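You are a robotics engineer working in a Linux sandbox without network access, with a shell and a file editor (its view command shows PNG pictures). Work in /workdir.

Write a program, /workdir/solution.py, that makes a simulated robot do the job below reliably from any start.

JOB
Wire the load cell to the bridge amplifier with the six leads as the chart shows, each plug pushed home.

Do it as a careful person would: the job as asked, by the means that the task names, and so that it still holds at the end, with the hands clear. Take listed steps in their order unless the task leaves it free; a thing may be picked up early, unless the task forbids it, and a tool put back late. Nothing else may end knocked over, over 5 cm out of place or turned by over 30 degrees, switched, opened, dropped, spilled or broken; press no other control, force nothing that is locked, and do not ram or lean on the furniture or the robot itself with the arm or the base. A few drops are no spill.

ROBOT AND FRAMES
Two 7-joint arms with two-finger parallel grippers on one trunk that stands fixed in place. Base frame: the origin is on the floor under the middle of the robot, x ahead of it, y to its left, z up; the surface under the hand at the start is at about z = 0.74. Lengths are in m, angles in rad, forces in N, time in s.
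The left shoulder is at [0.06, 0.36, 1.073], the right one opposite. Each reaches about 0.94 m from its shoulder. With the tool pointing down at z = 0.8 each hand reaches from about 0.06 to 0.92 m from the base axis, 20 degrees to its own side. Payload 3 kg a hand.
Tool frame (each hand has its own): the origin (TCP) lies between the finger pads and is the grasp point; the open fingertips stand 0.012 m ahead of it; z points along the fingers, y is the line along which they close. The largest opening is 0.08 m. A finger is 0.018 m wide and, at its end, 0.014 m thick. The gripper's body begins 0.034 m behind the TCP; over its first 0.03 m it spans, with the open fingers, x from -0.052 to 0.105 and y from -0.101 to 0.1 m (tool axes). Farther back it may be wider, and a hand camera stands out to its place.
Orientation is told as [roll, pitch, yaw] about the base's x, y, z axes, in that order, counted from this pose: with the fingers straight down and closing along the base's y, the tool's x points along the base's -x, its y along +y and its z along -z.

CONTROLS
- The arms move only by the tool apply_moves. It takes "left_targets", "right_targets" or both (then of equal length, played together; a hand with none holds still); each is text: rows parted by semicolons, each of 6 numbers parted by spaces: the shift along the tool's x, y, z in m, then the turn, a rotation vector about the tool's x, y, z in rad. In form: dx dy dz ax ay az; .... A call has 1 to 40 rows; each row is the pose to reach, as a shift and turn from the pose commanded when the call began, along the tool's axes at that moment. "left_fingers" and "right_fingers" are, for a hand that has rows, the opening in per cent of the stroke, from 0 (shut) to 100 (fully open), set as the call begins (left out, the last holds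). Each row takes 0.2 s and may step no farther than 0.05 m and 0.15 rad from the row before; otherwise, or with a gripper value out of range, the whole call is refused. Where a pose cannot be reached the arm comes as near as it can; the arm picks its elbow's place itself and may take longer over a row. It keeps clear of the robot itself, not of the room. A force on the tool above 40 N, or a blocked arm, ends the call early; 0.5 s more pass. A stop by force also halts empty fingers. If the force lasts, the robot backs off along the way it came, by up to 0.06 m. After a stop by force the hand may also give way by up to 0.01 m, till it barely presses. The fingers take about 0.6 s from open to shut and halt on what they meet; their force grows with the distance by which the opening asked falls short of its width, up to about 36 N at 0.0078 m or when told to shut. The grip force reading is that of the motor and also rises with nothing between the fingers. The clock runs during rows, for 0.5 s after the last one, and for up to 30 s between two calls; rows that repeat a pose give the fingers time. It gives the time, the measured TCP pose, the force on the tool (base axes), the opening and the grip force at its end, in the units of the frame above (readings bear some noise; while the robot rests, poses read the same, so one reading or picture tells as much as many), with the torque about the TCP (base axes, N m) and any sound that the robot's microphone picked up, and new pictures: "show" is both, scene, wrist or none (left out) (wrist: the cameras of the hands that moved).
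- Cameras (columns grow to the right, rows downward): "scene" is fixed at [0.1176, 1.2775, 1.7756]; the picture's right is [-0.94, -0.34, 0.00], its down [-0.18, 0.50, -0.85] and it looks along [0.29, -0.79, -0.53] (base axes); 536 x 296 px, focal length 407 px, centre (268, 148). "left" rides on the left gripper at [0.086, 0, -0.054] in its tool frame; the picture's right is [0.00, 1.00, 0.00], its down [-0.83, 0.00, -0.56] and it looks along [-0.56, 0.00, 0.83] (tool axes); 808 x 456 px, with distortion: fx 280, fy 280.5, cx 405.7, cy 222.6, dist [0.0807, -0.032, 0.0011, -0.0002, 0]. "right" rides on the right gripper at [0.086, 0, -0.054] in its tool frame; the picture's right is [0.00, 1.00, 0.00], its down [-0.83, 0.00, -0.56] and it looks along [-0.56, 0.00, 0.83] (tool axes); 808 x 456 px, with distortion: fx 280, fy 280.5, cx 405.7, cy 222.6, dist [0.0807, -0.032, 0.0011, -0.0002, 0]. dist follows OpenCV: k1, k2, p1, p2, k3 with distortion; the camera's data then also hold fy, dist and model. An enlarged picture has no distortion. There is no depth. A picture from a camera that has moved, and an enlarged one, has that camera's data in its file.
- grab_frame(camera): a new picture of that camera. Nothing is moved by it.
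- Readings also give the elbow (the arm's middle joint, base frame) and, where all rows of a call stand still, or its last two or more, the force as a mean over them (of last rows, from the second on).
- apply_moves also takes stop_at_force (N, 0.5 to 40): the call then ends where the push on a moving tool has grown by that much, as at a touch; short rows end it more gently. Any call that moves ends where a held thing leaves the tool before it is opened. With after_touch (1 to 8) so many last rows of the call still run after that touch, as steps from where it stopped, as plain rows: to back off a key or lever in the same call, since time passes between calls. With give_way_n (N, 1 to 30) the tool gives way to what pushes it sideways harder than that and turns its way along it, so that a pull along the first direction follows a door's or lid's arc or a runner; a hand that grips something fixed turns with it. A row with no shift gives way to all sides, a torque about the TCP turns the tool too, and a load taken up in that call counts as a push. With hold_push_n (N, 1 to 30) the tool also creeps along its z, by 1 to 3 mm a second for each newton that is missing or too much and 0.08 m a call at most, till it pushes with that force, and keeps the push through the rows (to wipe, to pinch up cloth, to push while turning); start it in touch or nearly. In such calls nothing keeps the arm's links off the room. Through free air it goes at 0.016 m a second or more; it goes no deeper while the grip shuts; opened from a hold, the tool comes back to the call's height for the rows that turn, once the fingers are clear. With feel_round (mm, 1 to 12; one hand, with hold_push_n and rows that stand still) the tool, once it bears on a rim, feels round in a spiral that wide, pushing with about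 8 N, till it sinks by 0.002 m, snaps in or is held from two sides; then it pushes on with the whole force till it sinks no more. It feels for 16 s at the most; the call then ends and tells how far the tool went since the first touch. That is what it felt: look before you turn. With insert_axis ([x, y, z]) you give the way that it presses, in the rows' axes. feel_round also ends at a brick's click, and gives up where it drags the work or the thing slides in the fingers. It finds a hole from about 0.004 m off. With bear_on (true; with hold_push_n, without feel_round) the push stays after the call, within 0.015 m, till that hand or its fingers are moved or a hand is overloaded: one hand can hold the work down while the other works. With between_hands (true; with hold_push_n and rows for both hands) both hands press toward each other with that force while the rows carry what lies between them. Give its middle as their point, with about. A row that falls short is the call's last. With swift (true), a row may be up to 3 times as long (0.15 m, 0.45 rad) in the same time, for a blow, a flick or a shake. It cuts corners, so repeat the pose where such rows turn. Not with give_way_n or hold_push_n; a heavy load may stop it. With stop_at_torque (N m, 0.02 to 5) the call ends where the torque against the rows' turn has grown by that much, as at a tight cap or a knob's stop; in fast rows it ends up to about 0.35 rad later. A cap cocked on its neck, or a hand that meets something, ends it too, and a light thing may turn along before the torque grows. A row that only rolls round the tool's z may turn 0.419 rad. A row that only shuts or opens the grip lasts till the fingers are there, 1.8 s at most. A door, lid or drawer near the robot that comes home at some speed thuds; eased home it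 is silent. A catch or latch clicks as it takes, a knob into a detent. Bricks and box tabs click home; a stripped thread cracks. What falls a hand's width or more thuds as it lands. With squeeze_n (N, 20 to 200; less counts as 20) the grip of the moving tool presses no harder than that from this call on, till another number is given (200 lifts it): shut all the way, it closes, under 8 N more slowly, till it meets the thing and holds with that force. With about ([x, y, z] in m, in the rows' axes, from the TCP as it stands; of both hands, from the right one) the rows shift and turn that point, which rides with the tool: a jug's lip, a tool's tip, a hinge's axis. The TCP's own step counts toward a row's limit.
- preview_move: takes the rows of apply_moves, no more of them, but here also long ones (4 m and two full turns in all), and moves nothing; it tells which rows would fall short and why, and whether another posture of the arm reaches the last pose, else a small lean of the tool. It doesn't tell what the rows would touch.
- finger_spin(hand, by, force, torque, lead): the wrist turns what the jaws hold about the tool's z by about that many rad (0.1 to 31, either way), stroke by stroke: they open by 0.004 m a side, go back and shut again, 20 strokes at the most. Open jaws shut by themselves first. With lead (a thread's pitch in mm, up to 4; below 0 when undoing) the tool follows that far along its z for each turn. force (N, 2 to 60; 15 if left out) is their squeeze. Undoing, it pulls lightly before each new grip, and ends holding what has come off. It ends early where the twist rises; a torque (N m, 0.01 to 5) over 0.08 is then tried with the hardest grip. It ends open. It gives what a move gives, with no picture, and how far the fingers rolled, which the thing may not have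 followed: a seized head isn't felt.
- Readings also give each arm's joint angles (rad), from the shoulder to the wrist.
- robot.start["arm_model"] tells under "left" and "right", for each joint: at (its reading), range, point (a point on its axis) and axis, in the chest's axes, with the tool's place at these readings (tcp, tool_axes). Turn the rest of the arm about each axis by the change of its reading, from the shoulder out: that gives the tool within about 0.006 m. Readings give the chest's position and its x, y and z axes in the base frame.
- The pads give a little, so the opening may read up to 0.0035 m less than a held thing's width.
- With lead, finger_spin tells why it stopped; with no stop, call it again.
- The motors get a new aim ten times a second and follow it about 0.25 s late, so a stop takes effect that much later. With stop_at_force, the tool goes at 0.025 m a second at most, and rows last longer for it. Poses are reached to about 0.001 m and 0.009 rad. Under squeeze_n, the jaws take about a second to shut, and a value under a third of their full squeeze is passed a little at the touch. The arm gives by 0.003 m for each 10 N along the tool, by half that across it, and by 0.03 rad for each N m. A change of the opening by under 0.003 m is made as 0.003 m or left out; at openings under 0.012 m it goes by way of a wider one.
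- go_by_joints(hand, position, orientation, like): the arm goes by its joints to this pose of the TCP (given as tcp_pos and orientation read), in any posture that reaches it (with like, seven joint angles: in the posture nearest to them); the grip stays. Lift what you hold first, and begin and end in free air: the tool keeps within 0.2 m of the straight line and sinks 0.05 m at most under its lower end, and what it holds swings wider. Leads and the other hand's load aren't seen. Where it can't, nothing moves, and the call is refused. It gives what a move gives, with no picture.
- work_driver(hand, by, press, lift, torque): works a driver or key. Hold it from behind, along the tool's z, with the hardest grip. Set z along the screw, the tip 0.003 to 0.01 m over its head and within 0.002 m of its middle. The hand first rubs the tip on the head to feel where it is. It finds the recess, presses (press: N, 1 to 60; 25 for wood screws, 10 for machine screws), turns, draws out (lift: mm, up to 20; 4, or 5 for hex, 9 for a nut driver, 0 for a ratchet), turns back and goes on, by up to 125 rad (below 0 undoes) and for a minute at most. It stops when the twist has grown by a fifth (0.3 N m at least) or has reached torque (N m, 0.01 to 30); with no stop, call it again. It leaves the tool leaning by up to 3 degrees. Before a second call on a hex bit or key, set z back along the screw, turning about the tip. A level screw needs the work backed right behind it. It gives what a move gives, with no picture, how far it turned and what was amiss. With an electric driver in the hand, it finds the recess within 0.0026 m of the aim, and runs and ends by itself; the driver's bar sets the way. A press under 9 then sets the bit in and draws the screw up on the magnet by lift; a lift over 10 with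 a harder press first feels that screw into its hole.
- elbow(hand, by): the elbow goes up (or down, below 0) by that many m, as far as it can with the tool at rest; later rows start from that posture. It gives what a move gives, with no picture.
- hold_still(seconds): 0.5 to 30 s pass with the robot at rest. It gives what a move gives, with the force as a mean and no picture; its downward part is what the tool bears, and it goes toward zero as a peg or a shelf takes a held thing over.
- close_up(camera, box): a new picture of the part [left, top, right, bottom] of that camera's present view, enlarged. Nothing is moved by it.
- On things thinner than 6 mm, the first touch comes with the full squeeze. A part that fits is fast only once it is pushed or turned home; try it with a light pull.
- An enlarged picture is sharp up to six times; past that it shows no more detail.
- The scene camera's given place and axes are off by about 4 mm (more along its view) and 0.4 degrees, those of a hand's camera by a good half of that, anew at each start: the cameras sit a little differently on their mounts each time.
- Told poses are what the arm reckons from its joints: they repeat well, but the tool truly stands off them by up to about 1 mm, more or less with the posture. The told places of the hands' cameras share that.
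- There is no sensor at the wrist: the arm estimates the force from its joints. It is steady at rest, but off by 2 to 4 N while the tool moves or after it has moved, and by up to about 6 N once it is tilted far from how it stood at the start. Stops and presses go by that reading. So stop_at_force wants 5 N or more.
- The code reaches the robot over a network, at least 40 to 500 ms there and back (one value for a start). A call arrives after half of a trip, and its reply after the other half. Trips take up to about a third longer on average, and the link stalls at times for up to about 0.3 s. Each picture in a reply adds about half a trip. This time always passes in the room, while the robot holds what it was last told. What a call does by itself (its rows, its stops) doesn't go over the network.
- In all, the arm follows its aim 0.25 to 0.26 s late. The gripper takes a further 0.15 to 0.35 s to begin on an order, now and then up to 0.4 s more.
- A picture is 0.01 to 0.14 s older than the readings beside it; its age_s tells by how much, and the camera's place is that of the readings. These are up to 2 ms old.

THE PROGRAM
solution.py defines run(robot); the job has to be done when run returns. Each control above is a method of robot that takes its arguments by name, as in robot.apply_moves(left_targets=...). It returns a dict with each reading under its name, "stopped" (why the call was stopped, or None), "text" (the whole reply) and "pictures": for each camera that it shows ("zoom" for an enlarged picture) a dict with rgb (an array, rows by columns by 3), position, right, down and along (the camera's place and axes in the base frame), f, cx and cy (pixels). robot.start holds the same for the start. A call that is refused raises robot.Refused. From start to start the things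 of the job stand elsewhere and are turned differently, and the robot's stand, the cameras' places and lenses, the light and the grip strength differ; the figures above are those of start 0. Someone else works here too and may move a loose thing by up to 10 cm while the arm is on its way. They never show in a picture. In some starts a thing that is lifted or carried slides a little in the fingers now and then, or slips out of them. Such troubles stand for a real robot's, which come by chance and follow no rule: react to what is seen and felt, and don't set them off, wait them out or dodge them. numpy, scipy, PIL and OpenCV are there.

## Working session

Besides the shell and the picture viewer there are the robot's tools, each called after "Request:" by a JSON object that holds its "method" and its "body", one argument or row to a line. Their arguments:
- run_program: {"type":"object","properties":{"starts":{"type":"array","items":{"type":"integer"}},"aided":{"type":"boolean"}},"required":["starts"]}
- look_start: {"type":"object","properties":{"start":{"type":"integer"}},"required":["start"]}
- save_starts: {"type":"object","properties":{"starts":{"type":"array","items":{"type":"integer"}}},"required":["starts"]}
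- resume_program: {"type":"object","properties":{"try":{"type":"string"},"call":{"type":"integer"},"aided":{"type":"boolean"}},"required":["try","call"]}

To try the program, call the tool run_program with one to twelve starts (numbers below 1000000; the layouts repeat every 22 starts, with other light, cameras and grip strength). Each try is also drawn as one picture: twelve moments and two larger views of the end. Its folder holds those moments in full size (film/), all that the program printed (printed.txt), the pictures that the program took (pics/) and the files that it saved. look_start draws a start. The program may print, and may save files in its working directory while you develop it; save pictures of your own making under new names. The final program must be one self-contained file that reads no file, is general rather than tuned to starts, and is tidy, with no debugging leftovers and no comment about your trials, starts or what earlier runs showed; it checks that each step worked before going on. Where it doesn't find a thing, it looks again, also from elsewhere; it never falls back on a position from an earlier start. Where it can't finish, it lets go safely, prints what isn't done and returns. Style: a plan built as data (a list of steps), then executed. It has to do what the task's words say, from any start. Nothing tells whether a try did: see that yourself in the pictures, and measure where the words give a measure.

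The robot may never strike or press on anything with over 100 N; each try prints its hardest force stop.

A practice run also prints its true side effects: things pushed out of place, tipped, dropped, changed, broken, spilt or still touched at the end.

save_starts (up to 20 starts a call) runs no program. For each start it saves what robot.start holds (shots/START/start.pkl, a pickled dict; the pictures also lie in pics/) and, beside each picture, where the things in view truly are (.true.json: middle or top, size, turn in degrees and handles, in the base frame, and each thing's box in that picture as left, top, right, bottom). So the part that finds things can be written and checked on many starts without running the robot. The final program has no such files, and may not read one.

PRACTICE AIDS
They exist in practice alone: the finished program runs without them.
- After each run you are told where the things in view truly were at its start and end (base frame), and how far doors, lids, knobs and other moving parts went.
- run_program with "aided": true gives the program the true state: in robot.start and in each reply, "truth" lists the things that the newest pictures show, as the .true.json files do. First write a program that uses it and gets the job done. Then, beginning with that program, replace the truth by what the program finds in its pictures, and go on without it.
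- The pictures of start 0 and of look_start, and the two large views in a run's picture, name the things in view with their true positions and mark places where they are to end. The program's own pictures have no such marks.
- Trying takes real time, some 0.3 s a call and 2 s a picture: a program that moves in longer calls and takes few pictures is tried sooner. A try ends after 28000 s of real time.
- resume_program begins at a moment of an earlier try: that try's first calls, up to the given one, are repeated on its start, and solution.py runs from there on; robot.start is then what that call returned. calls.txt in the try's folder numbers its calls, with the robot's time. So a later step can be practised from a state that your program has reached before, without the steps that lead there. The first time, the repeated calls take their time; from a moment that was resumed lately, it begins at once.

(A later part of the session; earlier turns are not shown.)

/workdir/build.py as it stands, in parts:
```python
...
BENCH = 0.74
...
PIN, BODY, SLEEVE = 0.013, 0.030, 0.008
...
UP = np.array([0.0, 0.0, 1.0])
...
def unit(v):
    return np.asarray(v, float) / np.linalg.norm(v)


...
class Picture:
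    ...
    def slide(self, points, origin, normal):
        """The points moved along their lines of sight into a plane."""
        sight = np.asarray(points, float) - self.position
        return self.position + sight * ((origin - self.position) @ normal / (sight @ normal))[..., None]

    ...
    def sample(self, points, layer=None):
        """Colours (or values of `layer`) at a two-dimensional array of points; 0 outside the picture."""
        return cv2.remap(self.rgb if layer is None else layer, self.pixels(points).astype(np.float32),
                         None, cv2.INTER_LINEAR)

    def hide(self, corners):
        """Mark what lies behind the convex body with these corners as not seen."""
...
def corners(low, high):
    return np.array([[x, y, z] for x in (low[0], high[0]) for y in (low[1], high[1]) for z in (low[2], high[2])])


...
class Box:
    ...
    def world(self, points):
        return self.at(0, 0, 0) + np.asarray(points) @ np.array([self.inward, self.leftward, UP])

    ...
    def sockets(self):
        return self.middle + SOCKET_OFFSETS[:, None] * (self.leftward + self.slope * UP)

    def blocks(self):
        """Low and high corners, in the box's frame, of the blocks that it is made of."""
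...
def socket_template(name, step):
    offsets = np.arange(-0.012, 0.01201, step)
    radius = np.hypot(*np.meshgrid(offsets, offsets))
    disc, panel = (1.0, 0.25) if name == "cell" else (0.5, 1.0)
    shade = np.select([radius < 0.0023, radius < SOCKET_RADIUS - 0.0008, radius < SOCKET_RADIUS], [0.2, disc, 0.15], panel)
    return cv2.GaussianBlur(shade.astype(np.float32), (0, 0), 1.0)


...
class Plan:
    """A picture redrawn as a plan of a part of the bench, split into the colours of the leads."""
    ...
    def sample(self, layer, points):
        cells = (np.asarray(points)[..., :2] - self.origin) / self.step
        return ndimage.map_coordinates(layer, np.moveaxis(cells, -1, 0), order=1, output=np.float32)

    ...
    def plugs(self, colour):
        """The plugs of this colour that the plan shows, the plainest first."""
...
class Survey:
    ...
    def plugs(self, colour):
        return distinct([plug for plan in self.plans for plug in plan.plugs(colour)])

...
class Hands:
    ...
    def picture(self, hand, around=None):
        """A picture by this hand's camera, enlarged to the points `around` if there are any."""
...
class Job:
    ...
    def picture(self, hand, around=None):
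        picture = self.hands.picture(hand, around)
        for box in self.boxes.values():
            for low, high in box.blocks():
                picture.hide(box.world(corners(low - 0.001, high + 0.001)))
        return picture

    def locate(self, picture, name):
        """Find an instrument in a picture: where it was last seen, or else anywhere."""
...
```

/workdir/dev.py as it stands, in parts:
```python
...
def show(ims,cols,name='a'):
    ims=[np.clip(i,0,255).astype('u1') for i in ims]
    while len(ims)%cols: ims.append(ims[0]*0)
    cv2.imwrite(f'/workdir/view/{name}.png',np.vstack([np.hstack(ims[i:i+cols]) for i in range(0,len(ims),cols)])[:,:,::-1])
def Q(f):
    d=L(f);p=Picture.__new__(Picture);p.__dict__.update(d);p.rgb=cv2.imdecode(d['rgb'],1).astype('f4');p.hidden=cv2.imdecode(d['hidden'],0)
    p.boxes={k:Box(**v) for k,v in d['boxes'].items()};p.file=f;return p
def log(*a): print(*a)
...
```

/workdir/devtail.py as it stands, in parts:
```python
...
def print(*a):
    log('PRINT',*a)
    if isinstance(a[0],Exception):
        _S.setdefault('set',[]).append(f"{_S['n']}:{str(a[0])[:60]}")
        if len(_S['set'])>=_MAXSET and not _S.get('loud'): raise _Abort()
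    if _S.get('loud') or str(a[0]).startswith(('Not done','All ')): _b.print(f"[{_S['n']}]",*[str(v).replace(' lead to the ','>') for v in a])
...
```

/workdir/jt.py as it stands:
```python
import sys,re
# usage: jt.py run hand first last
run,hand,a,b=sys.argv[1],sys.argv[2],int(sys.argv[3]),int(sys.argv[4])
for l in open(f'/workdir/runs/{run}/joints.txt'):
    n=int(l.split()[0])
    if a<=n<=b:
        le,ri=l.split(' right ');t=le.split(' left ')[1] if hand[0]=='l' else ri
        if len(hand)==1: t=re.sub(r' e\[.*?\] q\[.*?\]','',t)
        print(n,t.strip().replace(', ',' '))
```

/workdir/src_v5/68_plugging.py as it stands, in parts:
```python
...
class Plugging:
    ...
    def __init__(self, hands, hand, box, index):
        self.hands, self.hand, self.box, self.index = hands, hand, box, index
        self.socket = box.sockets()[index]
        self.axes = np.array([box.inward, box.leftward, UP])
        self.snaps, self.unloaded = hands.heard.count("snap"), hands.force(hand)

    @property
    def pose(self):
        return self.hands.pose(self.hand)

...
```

View /workdir/view/a.png

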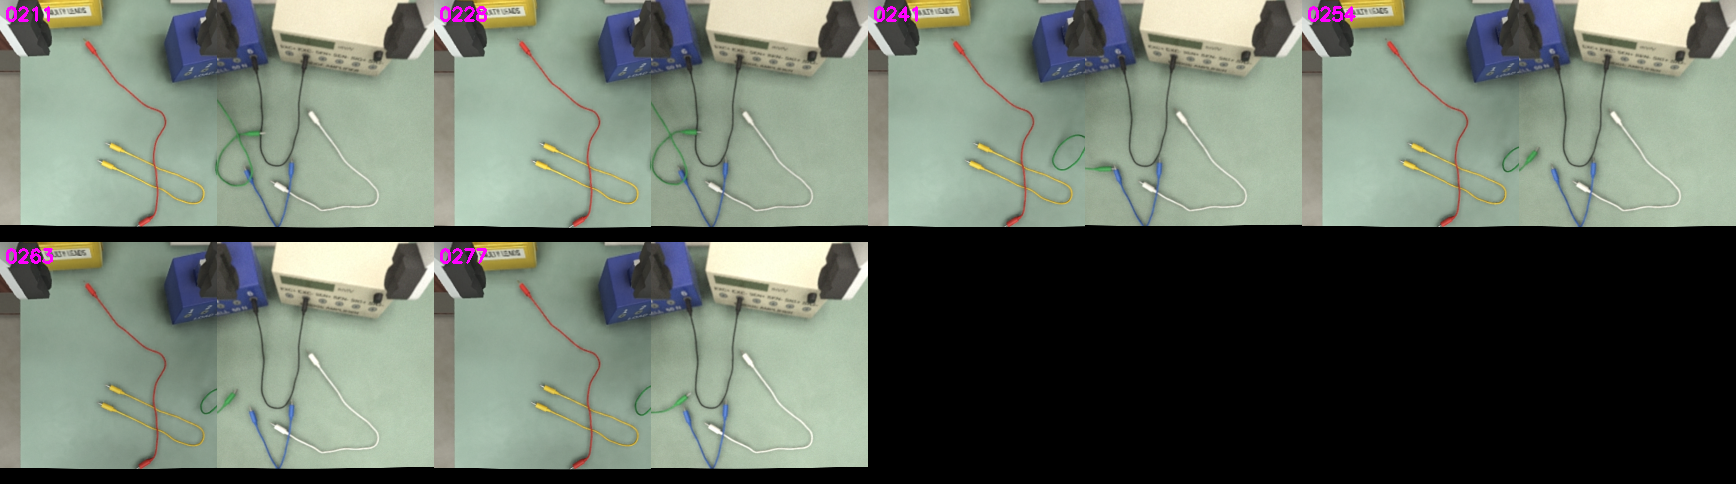

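```bash
cd /workdir && cat land.py; python land.py '048*' | cut -c1-150; cat > /tmp/t8.py <<'E'
from dev import *
ims=[]
for f,c,m in (('048_start21/p0256_aim_rz','green',(0.518,-0.025)),('048_start21/p0265_aim_rz','green',(0.518,-0.026)),('048_start12/p0160_aim_rz','white',(0.728,-0.301))):
    p=Q(f'runs/{f}.pk')
    for box in p.boxes.values():
        for low, high in box.blocks(): p.hide(box.world(corners(low - 0.001, high + 0.001)))
    pl=Plan(p,np.array([*m,BENCH]),0.06,0.0005);print(pl.plugs(c))
    ims+=[cv2.resize(x,(400,400)) for x in (p.rgb,pl.rgb[::-1,::-1],(pl.rgb*pl.seen[...,None])[::-1,::-1],np.repeat(pl.shares[c][::-1,::-1,None]*255,3,2))]
show(ims,4)
E
python /tmp/t8.py; python jt.py 048_start21 right 264 270 | cut -c1-200
```

```text
import re,glob,sys,numpy as np
E=[]
for run in sorted(glob.glob('runs/'+sys.argv[1])):
    t=open(run+'/log.txt').read().splitlines()
    for k,l in enumerate(t):
        if '] landing' in l:
            kind=t[k-1].split('] ')[1];c,x,y,a=re.search(r'<(\w+) (.*?),(.*?) (.*?)d',l).groups();x,y,a=map(float,(x,y,a))
            if not kind.startswith(('direct','relocate')): continue
            j=next((j for j in range(k+1,len(t)) if f'] {c} [' in t[j]),None)
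            if j is None: continue
            P=np.array([list(map(float,m)) for m in re.findall(r'<\w+ (.*?),(.*?) (.*?)d',t[j])]);p=P[np.hypot(P[:,0]-x,P[:,1]-y).argmin()]
            h=np.radians(a);d=(p[:2]-[x,y])*100;s=np.sign(a) or 1
            e=[d@[np.cos(h),np.sin(h)],s*d@[-np.sin(h),np.cos(h)],s*((p[2]-a+180)%360-180)]
            nx=t[j+1].split('] ')[1] if j+1<len(t) else ''
            if kind[0]=='d': E.append(e)
            if kind[0]=='r' or np.hypot(*e[:2])>5 or not nx.startswith('direct'): print(run[14:],l.split()[0][1:],c,re.sub(r'<.*>','',kind) if kind[0]=='d' else kind.split('cost')[1],f"{x:.2f},{y:.2f},{a:.0f}",np.round(e),nx[:3],re.findall(r'cost (\S+)',nx))
E=np.array(E);print(len(E),np.median(E,0),E.std(0))
0 51 green  0.00 tail 0.00 > 0.46,-0.04,68 [ 0. -0.  7.] dir ['0.00']
10 20 black  0.00 tail 0.00 > 0.51,-0.08,0 [ 1.  1. 13.] dir ['0.02']
10 67 green  2.01 tail 0.04 back> 0.46,0.07,68 [-0.  0. -3.] dir ['0.00']
10 243 white direct cell   0.48,-0.13,-68 [ 5. -3. 15.] rel ['1.50']
10 273 white  1.50 tail 0.00 > 0.48,-0.13,-68 [1. 0. 4.] dir ['0.76']
10 391 red direct cell   0.44,0.17,-68 [ 6. -7. 88.] dir ['0.00']
10 457 yellow  2.34 tail 0.17 > 0.44,0.14,38 [  1.   2. -10.] dir ['0.00']
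12 172 white direct cell   0.56,-0.18,-68 [ 5. -4.  6.] dir ['0.70']
12 311 red  1.00 tail 0.00 back> 0.46,0.16,68 [ -1.   1. -32.] dir ['0.70']
13 51 white  0.70 tail 0.00 > 0.54,-0.19,68 [ 1. -0. 16.] dir ['0.00']
13 274 blue direct cell   0.49,-0.01,-68 [ 7. -0. 13.] rel ['1.73']
13 309 blue  1.73 tail 0.05 > 0.48,-0.01,-68 [ 0.  0. -5.] rel ['1.72']
13 322 blue  1.72 tail 0.04 back> 0.54,0.02,-68 [ 0.  0. -1.] dir ['0.91']
15 226 white direct cell   0.58,-0.19,-68 [ 5. -3.  6.] dir ['0.45']
2 314 red  1.00 tail 0.00 back> 0.43,0.11,68 [-1.  2. 13.] dir ['1.39']
21 59 green  0.70 tail 0.00 > 0.55,0.05,68 [-15.  -8.  17.] rel ['1.20']
21 72 white  2.09 tail 0.12 > 0.44,-0.18,68 [  3.  -0. -12.] dir ['0.00']
21 85 blue  0.00 tail 0.00 > 0.46,-0.07,0 [ 2. -2. 24.] dir ['0.00']
21 169 green  1.20 tail 0.00 back> 0.57,-0.04,0 [-0. -0. 38.] dir ['0.00']
21 184 green direct cell   0.57,-0.04,-68 [ 6.  1. 21.] rel ['1.75']
21 216 green  1.75 tail 0.05 > 0.55,-0.02,-68 [ 9. -1. 24.] rel ['1.71']
21 233 green  1.71 tail 0.04 > 0.55,-0.02,-68 [ 1.  6. 22.] rel ['0.60']
21 246 green  0.60 tail 0.00 > 0.54,-0.01,-68 [  1.   2. -31.] dir ['0.09']
21 316 white direct amplifier   0.52,-0.25,38 [  3.  -5. -21.] dir ['0.00']
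21 387 blue direct cell   0.46,-0.06,-68 [ 6.  1. 62.] dir ['1.14']
5 100 white direct cell   0.54,-0.16,-68 [ 5. -3. 13.] rel ['1.35']
5 131 white  1.35 tail 0.00 > 0.52,-0.12,-68 [ 1.  0. -3.] dir ['0.55']
5 181 black  1.79 tail 0.05 > 0.58,-0.04,68 [1. 0. 2.] dir ['0.00']
5 194 black direct cell   0.58,-0.02,-68 [ 6.  0. 70.] rel ['1.88']
5 227 black  1.88 tail 0.08 > 0.57,-0.02,-68 [ 7. -1. 74.] rel ['1.94']
5 244 black  1.94 tail 0.09 back> 0.57,-0.02,-68 [  2.  -1. -31.] dir ['1.50']
5 358 yellow direct cell  twisted 0.54,0.02,68 [6. 1. 5.] dir ['0.60']
5 416 yellow direct amplifier   0.56,0.01,68 [  7.   0. -15.] rel ['1.76']
6 20 blue  0.00 tail 0.00 > 0.60,-0.18,68 [1. 0. 8.] dir ['0.00']
9 64 white  1.78 tail 0.06 > 0.60,-0.12,0 [ 0.  1. -3.] dir ['0.00']
59 [ 0.78303515 -0.48698857  8.        ] [ 2.71320762  2.01242821 40.82536853]
[<green 0.527,-0.032 -26d s0.67>]
[<green 0.526,-0.032 -26d s0.69>]
[<white 0.732,-0.288 73d s0.61>]
264 [0.5307 -0.0339 0.8811] [-0.002 -0.524 -0.637] e[0.196 -0.2339 1.3419] q[0.796 0.347 -0.108 2.171 -0.822 0.667 2.004] f[-1.7 -0.6 1.3] w0.0184
266 [0.5242 -0.0293 0.7676] [0.0 -0.522 -0.557] e[0.209 -0.1569 1.2809] q[1.066 0.642 -0.401 2.136 -0.812 0.37 2.07] f[-1.4 -0.5 0.3] w0.0184
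267 [0.5244 -0.0305 0.7554] [0.0 -0.52 -0.557] e[0.1991 -0.1381 1.2679] q[1.162 0.702 -0.492 2.14 -0.695 0.311 2.007] f[-1.7 -1.3 0.9] w0.0184
268 [0.5242 -0.0304 0.7556] [0.0 -0.52 -0.557] e[0.1991 -0.1381 1.2679] q[1.162 0.7 -0.492 2.14 -0.696 0.311 2.009] f[-1.9 -1.2 1.0] w0.0
269 [0.5242 -0.0304 0.7557] [0.0 -0.52 -0.557] e[0.1991 -0.1381 1.2679] q[1.162 0.7 -0.492 2.14 -0.696 0.311 2.009] f[-1.9 -1.3 0.7] w0.0181
270 [0.5203 -0.4708 1.1002] [0.003 -0.004 0.005] e[0.045 -0.5211 1.3571] q[1.012 -0.593 -1.082 2.236 -0.543 1.258 0.188] f[-0.5 -0.4 -1.1] w0.0181
```

View /workdir/view/a.png

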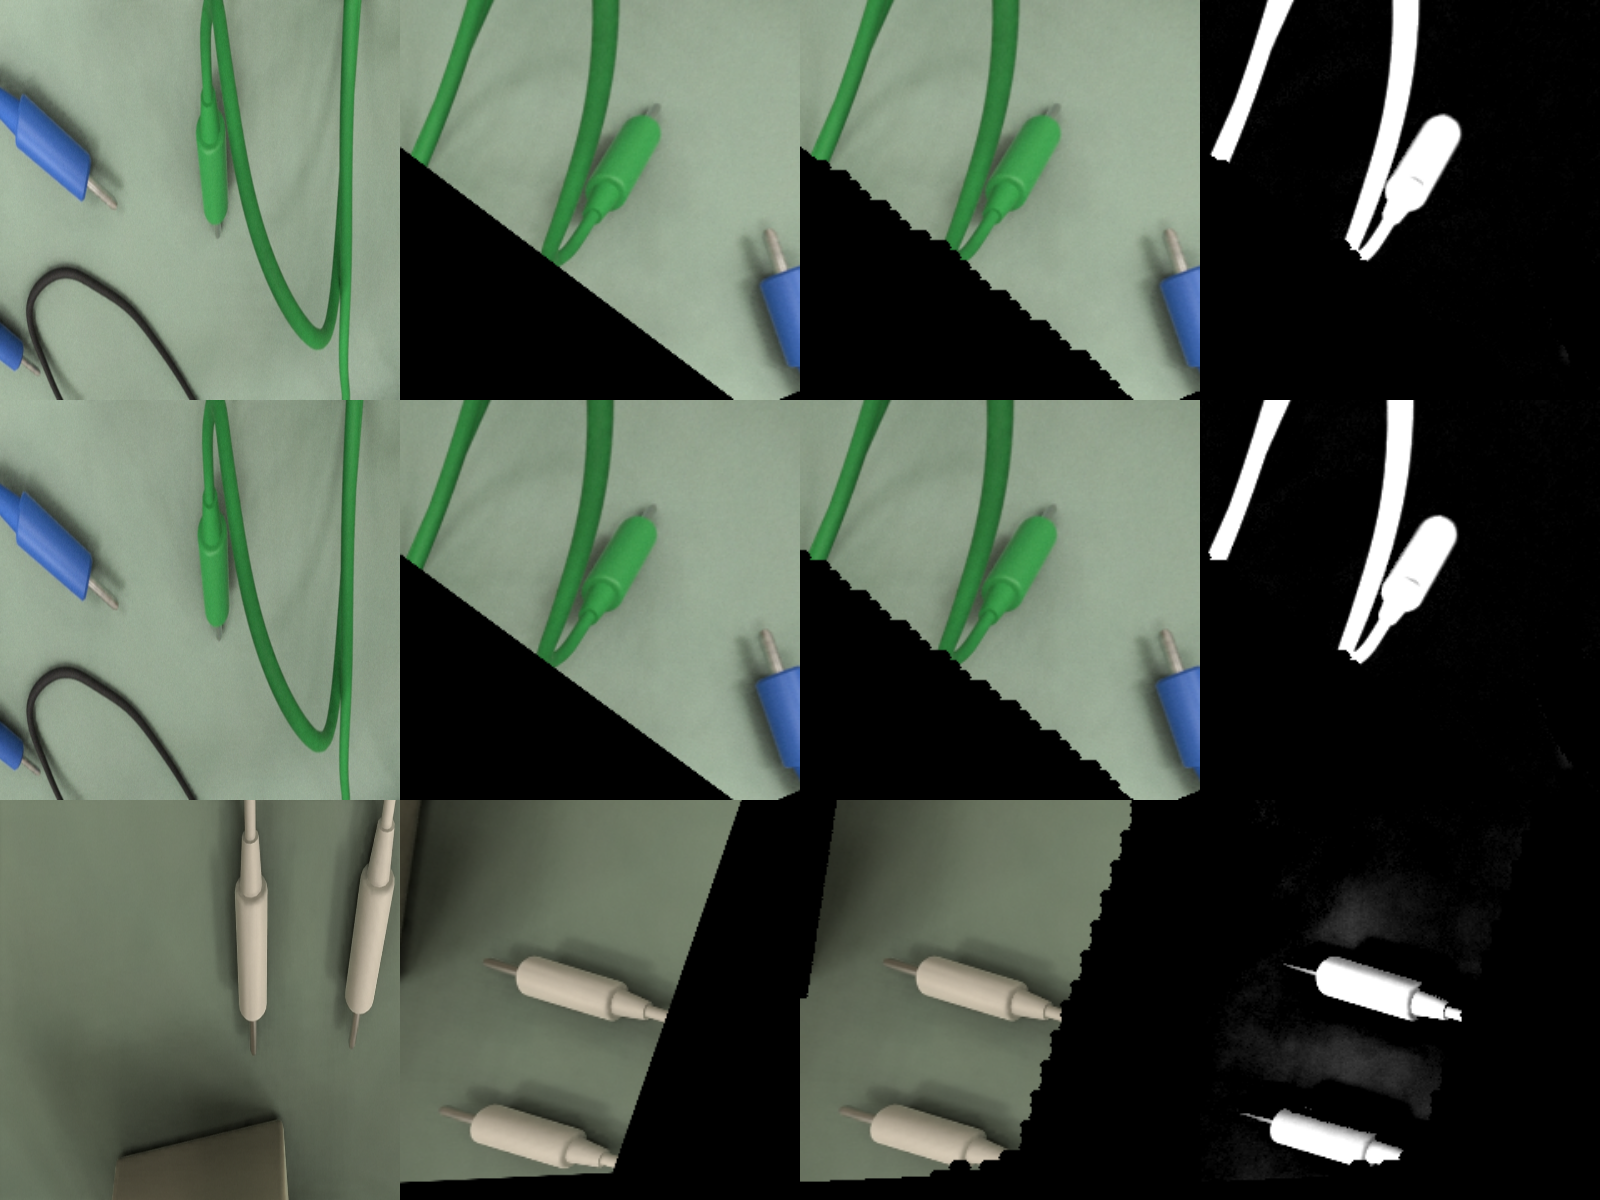

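```bash
cd /workdir && cp -r src src_v6 && cat > vac.py <<'E'
from dev import *
class J: pass
def score(picture, box, index):
    stripe = box.sockets()[index] - np.linspace(0, 0.026, 27)[:, None] * box.inward
    shade = np.log(picture.sample(stripe[None])[0] + 8)
    return abs(shade[4:] - shade[:-4]).max()
def old(picture, box, index):
    offsets = np.arange(-9, 10) * 0.001
    patch = picture.sample(box.sockets()[index] + offsets[None, :, None] * box.leftward + offsets[:, None, None] * UP)
    return cv2.matchTemplate(patch[..., :2].mean(-1), socket_template(box.name, 0.001)[5:-5, 5:-5], cv2.TM_CCOEFF_NORMED).max()
res={}
for f in sorted(glob.glob('runs/'+sys.argv[1]+'/p*find_instruments*.pk')):
    p=Q(f);name='cell' if p.hand=='left' else 'amplifier'
    j=J();j.boxes=dict(p.boxes);b=Job.locate(j,p,name)
    if not b: print('none',f);continue
    for i in range(6):
        fl=name in p.boxes and (i in p.boxes[name].filled or len(p.seated)>=11)
        res.setdefault((name,i,fl),[]).append((score(p,b,i),old(p,b,i)))
for k in sorted(res,key=lambda k:k[::-1]): v=np.array(res[k]);print(k,len(v),np.sort(v[:,0])[[0,1,-2,-1]].round(2),np.sort(v[:,1])[[0,1,-2,-1]].round(2))
E
python vac.py '048_start*' | grep -v '^box'
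```

```text
('amplifier', 0, False) 39 [0.48 0.53 1.58 1.9 ] [0.75 0.76 0.93 0.93]
('cell', 0, False) 39 [0.74 0.95 1.46 1.51] [0.93 0.94 0.98 0.98]
('amplifier', 1, False) 32 [0.54 0.65 1.63 1.96] [0.74 0.76 0.91 0.93]
('cell', 1, False) 35 [0.69 0.88 1.42 1.44] [0.91 0.94 0.98 0.98]
('amplifier', 2, False) 35 [0.45 0.66 1.7  1.84] [0.75 0.75 0.91 0.91]
('cell', 2, False) 33 [0.66 0.68 1.45 1.55] [0.91 0.91 0.98 0.98]
('amplifier', 3, False) 39 [0.43 0.52 1.73 1.74] [0.76 0.76 0.9  0.91]
('cell', 3, False) 35 [0.64 0.66 1.29 1.37] [0.89 0.89 0.98 0.98]
('amplifier', 4, False) 36 [0.45 0.58 1.61 1.64] [0.71 0.73 0.91 0.91]
('cell', 4, False) 39 [0.49 0.56 1.45 1.48] [0.07 0.16 0.97 0.97]
('amplifier', 5, False) 35 [0.38 0.6  1.59 1.61] [0.76 0.76 0.91 0.91]
('cell', 5, False) 31 [0.44 0.53 1.3  1.35] [0.82 0.86 0.97 0.97]
('amplifier', 0, True) 21 [0.16 0.18 0.42 0.47] [-0.1  -0.08  0.1   0.12]
('cell', 0, True) 21 [0.14 0.17 0.45 0.53] [0.17 0.17 0.3  0.31]
('amplifier', 1, True) 28 [0.13 0.16 0.39 0.46] [0.44 0.46 0.67 0.7 ]
('cell', 1, True) 25 [0.13 0.18 0.41 0.47] [0.4  0.41 0.65 0.67]
('amplifier', 2, True) 25 [0.17 0.19 0.45 0.46] [0.25 0.35 0.63 0.63]
('cell', 2, True) 27 [0.1  0.11 0.39 0.53] [0.24 0.24 0.36 0.37]
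('amplifier', 3, True) 21 [0.25 0.27 0.93 0.96] [-0.29 -0.28 -0.14 -0.13]
('cell', 3, True) 25 [0.1  0.1  0.31 0.33] [0.17 0.18 0.23 0.23]
('amplifier', 4, True) 24 [0.12 0.15 0.38 0.38] [0.06 0.06 0.28 0.32]
('cell', 4, True) 21 [0.19 0.23 0.65 0.77] [0.18 0.18 0.24 0.25]
('amplifier', 5, True) 25 [0.08 0.08 0.22 0.24] [-0.28 -0.26 -0.08 -0.08]
('cell', 5, True) 29 [0.13 0.13 0.34 0.39] [0.32 0.32 0.4  0.43]
```

```bash
cd /workdir && python - <<'E'
s=open('/workdir/vac.py').read()
a=s.index('    stripe =');b=s.index('def old')
s=s[:a]+'''    socket = box.sockets()[index]
    toward = unit(picture.slide(socket - BODY * box.inward, socket, box.inward) - socket)
    covered, beyond = np.log(picture.sample(socket + np.array([[0.011, 0.012, 0.013], [-0.011, -0.012, -0.013]])[..., None] * toward).mean(1) + 8)
    aside=np.cross(toward,box.inward)
    beside=np.log(picture.sample(socket + np.array([[0.012,0.013,-0.012,-0.013]])[..., None] * aside).mean(1) + 8)[0]
    return abs(covered - beside).max()
'''+s[b:]
open('/workdir/vac.py','w').write(s)
E
python vac.py '048_start*' | grep -v '^box'
```

```text
('amplifier', 0, False) 39 [0.02 0.02 0.09 0.1 ] [0.75 0.76 0.93 0.93]
('cell', 0, False) 39 [0.02 0.03 0.13 0.15] [0.93 0.94 0.98 0.98]
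('amplifier', 1, False) 32 [0.01 0.01 0.08 0.12] [0.74 0.76 0.91 0.93]
('cell', 1, False) 35 [0.04 0.04 0.18 0.19] [0.91 0.94 0.98 0.98]
('amplifier', 2, False) 35 [0.01 0.01 0.11 0.11] [0.75 0.75 0.91 0.91]
('cell', 2, False) 33 [0.03 0.03 0.1  0.11] [0.91 0.91 0.98 0.98]
('amplifier', 3, False) 39 [0.01 0.01 0.08 0.09] [0.76 0.76 0.9  0.91]
('cell', 3, False) 35 [0.02 0.03 0.21 0.31] [0.89 0.89 0.98 0.98]
('amplifier', 4, False) 36 [0.01 0.02 0.08 0.09] [0.71 0.73 0.91 0.91]
('cell', 4, False) 39 [0.03 0.04 1.53 1.62] [0.07 0.16 0.97 0.97]
('amplifier', 5, False) 35 [0.01 0.01 0.06 0.06] [0.76 0.76 0.91 0.91]
('cell', 5, False) 31 [0.03 0.03 0.14 0.14] [0.82 0.86 0.97 0.97]
('amplifier', 0, True) 21 [0.63 0.65 0.8  0.81] [-0.1  -0.08  0.1   0.12]
('cell', 0, True) 21 [1.28 1.3  1.51 1.52] [0.17 0.17 0.3  0.31]
('amplifier', 1, True) 28 [0.76 0.77 0.98 0.99] [0.44 0.46 0.67 0.7 ]
('cell', 1, True) 25 [0.41 0.41 0.66 0.69] [0.4  0.41 0.65 0.67]
('amplifier', 2, True) 25 [0.7  0.7  0.88 0.9 ] [0.25 0.35 0.63 0.63]
('cell', 2, True) 27 [0.67 0.68 0.99 1.  ] [0.24 0.24 0.36 0.37]
('amplifier', 3, True) 21 [0.71 0.72 1.13 1.18] [-0.29 -0.28 -0.14 -0.13]
('cell', 3, True) 25 [1.34 1.36 1.67 1.71] [0.17 0.18 0.23 0.23]
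('amplifier', 4, True) 24 [0.65 0.66 0.83 0.85] [0.06 0.06 0.28 0.32]
('cell', 4, True) 21 [1.37 1.42 1.62 1.63] [0.18 0.18 0.24 0.25]
('amplifier', 5, True) 25 [0.49 0.5  0.7  0.73] [-0.28 -0.26 -0.08 -0.08]
('cell', 5, True) 29 [0.63 0.64 1.07 1.08] [0.32 0.32 0.4  0.43]
```

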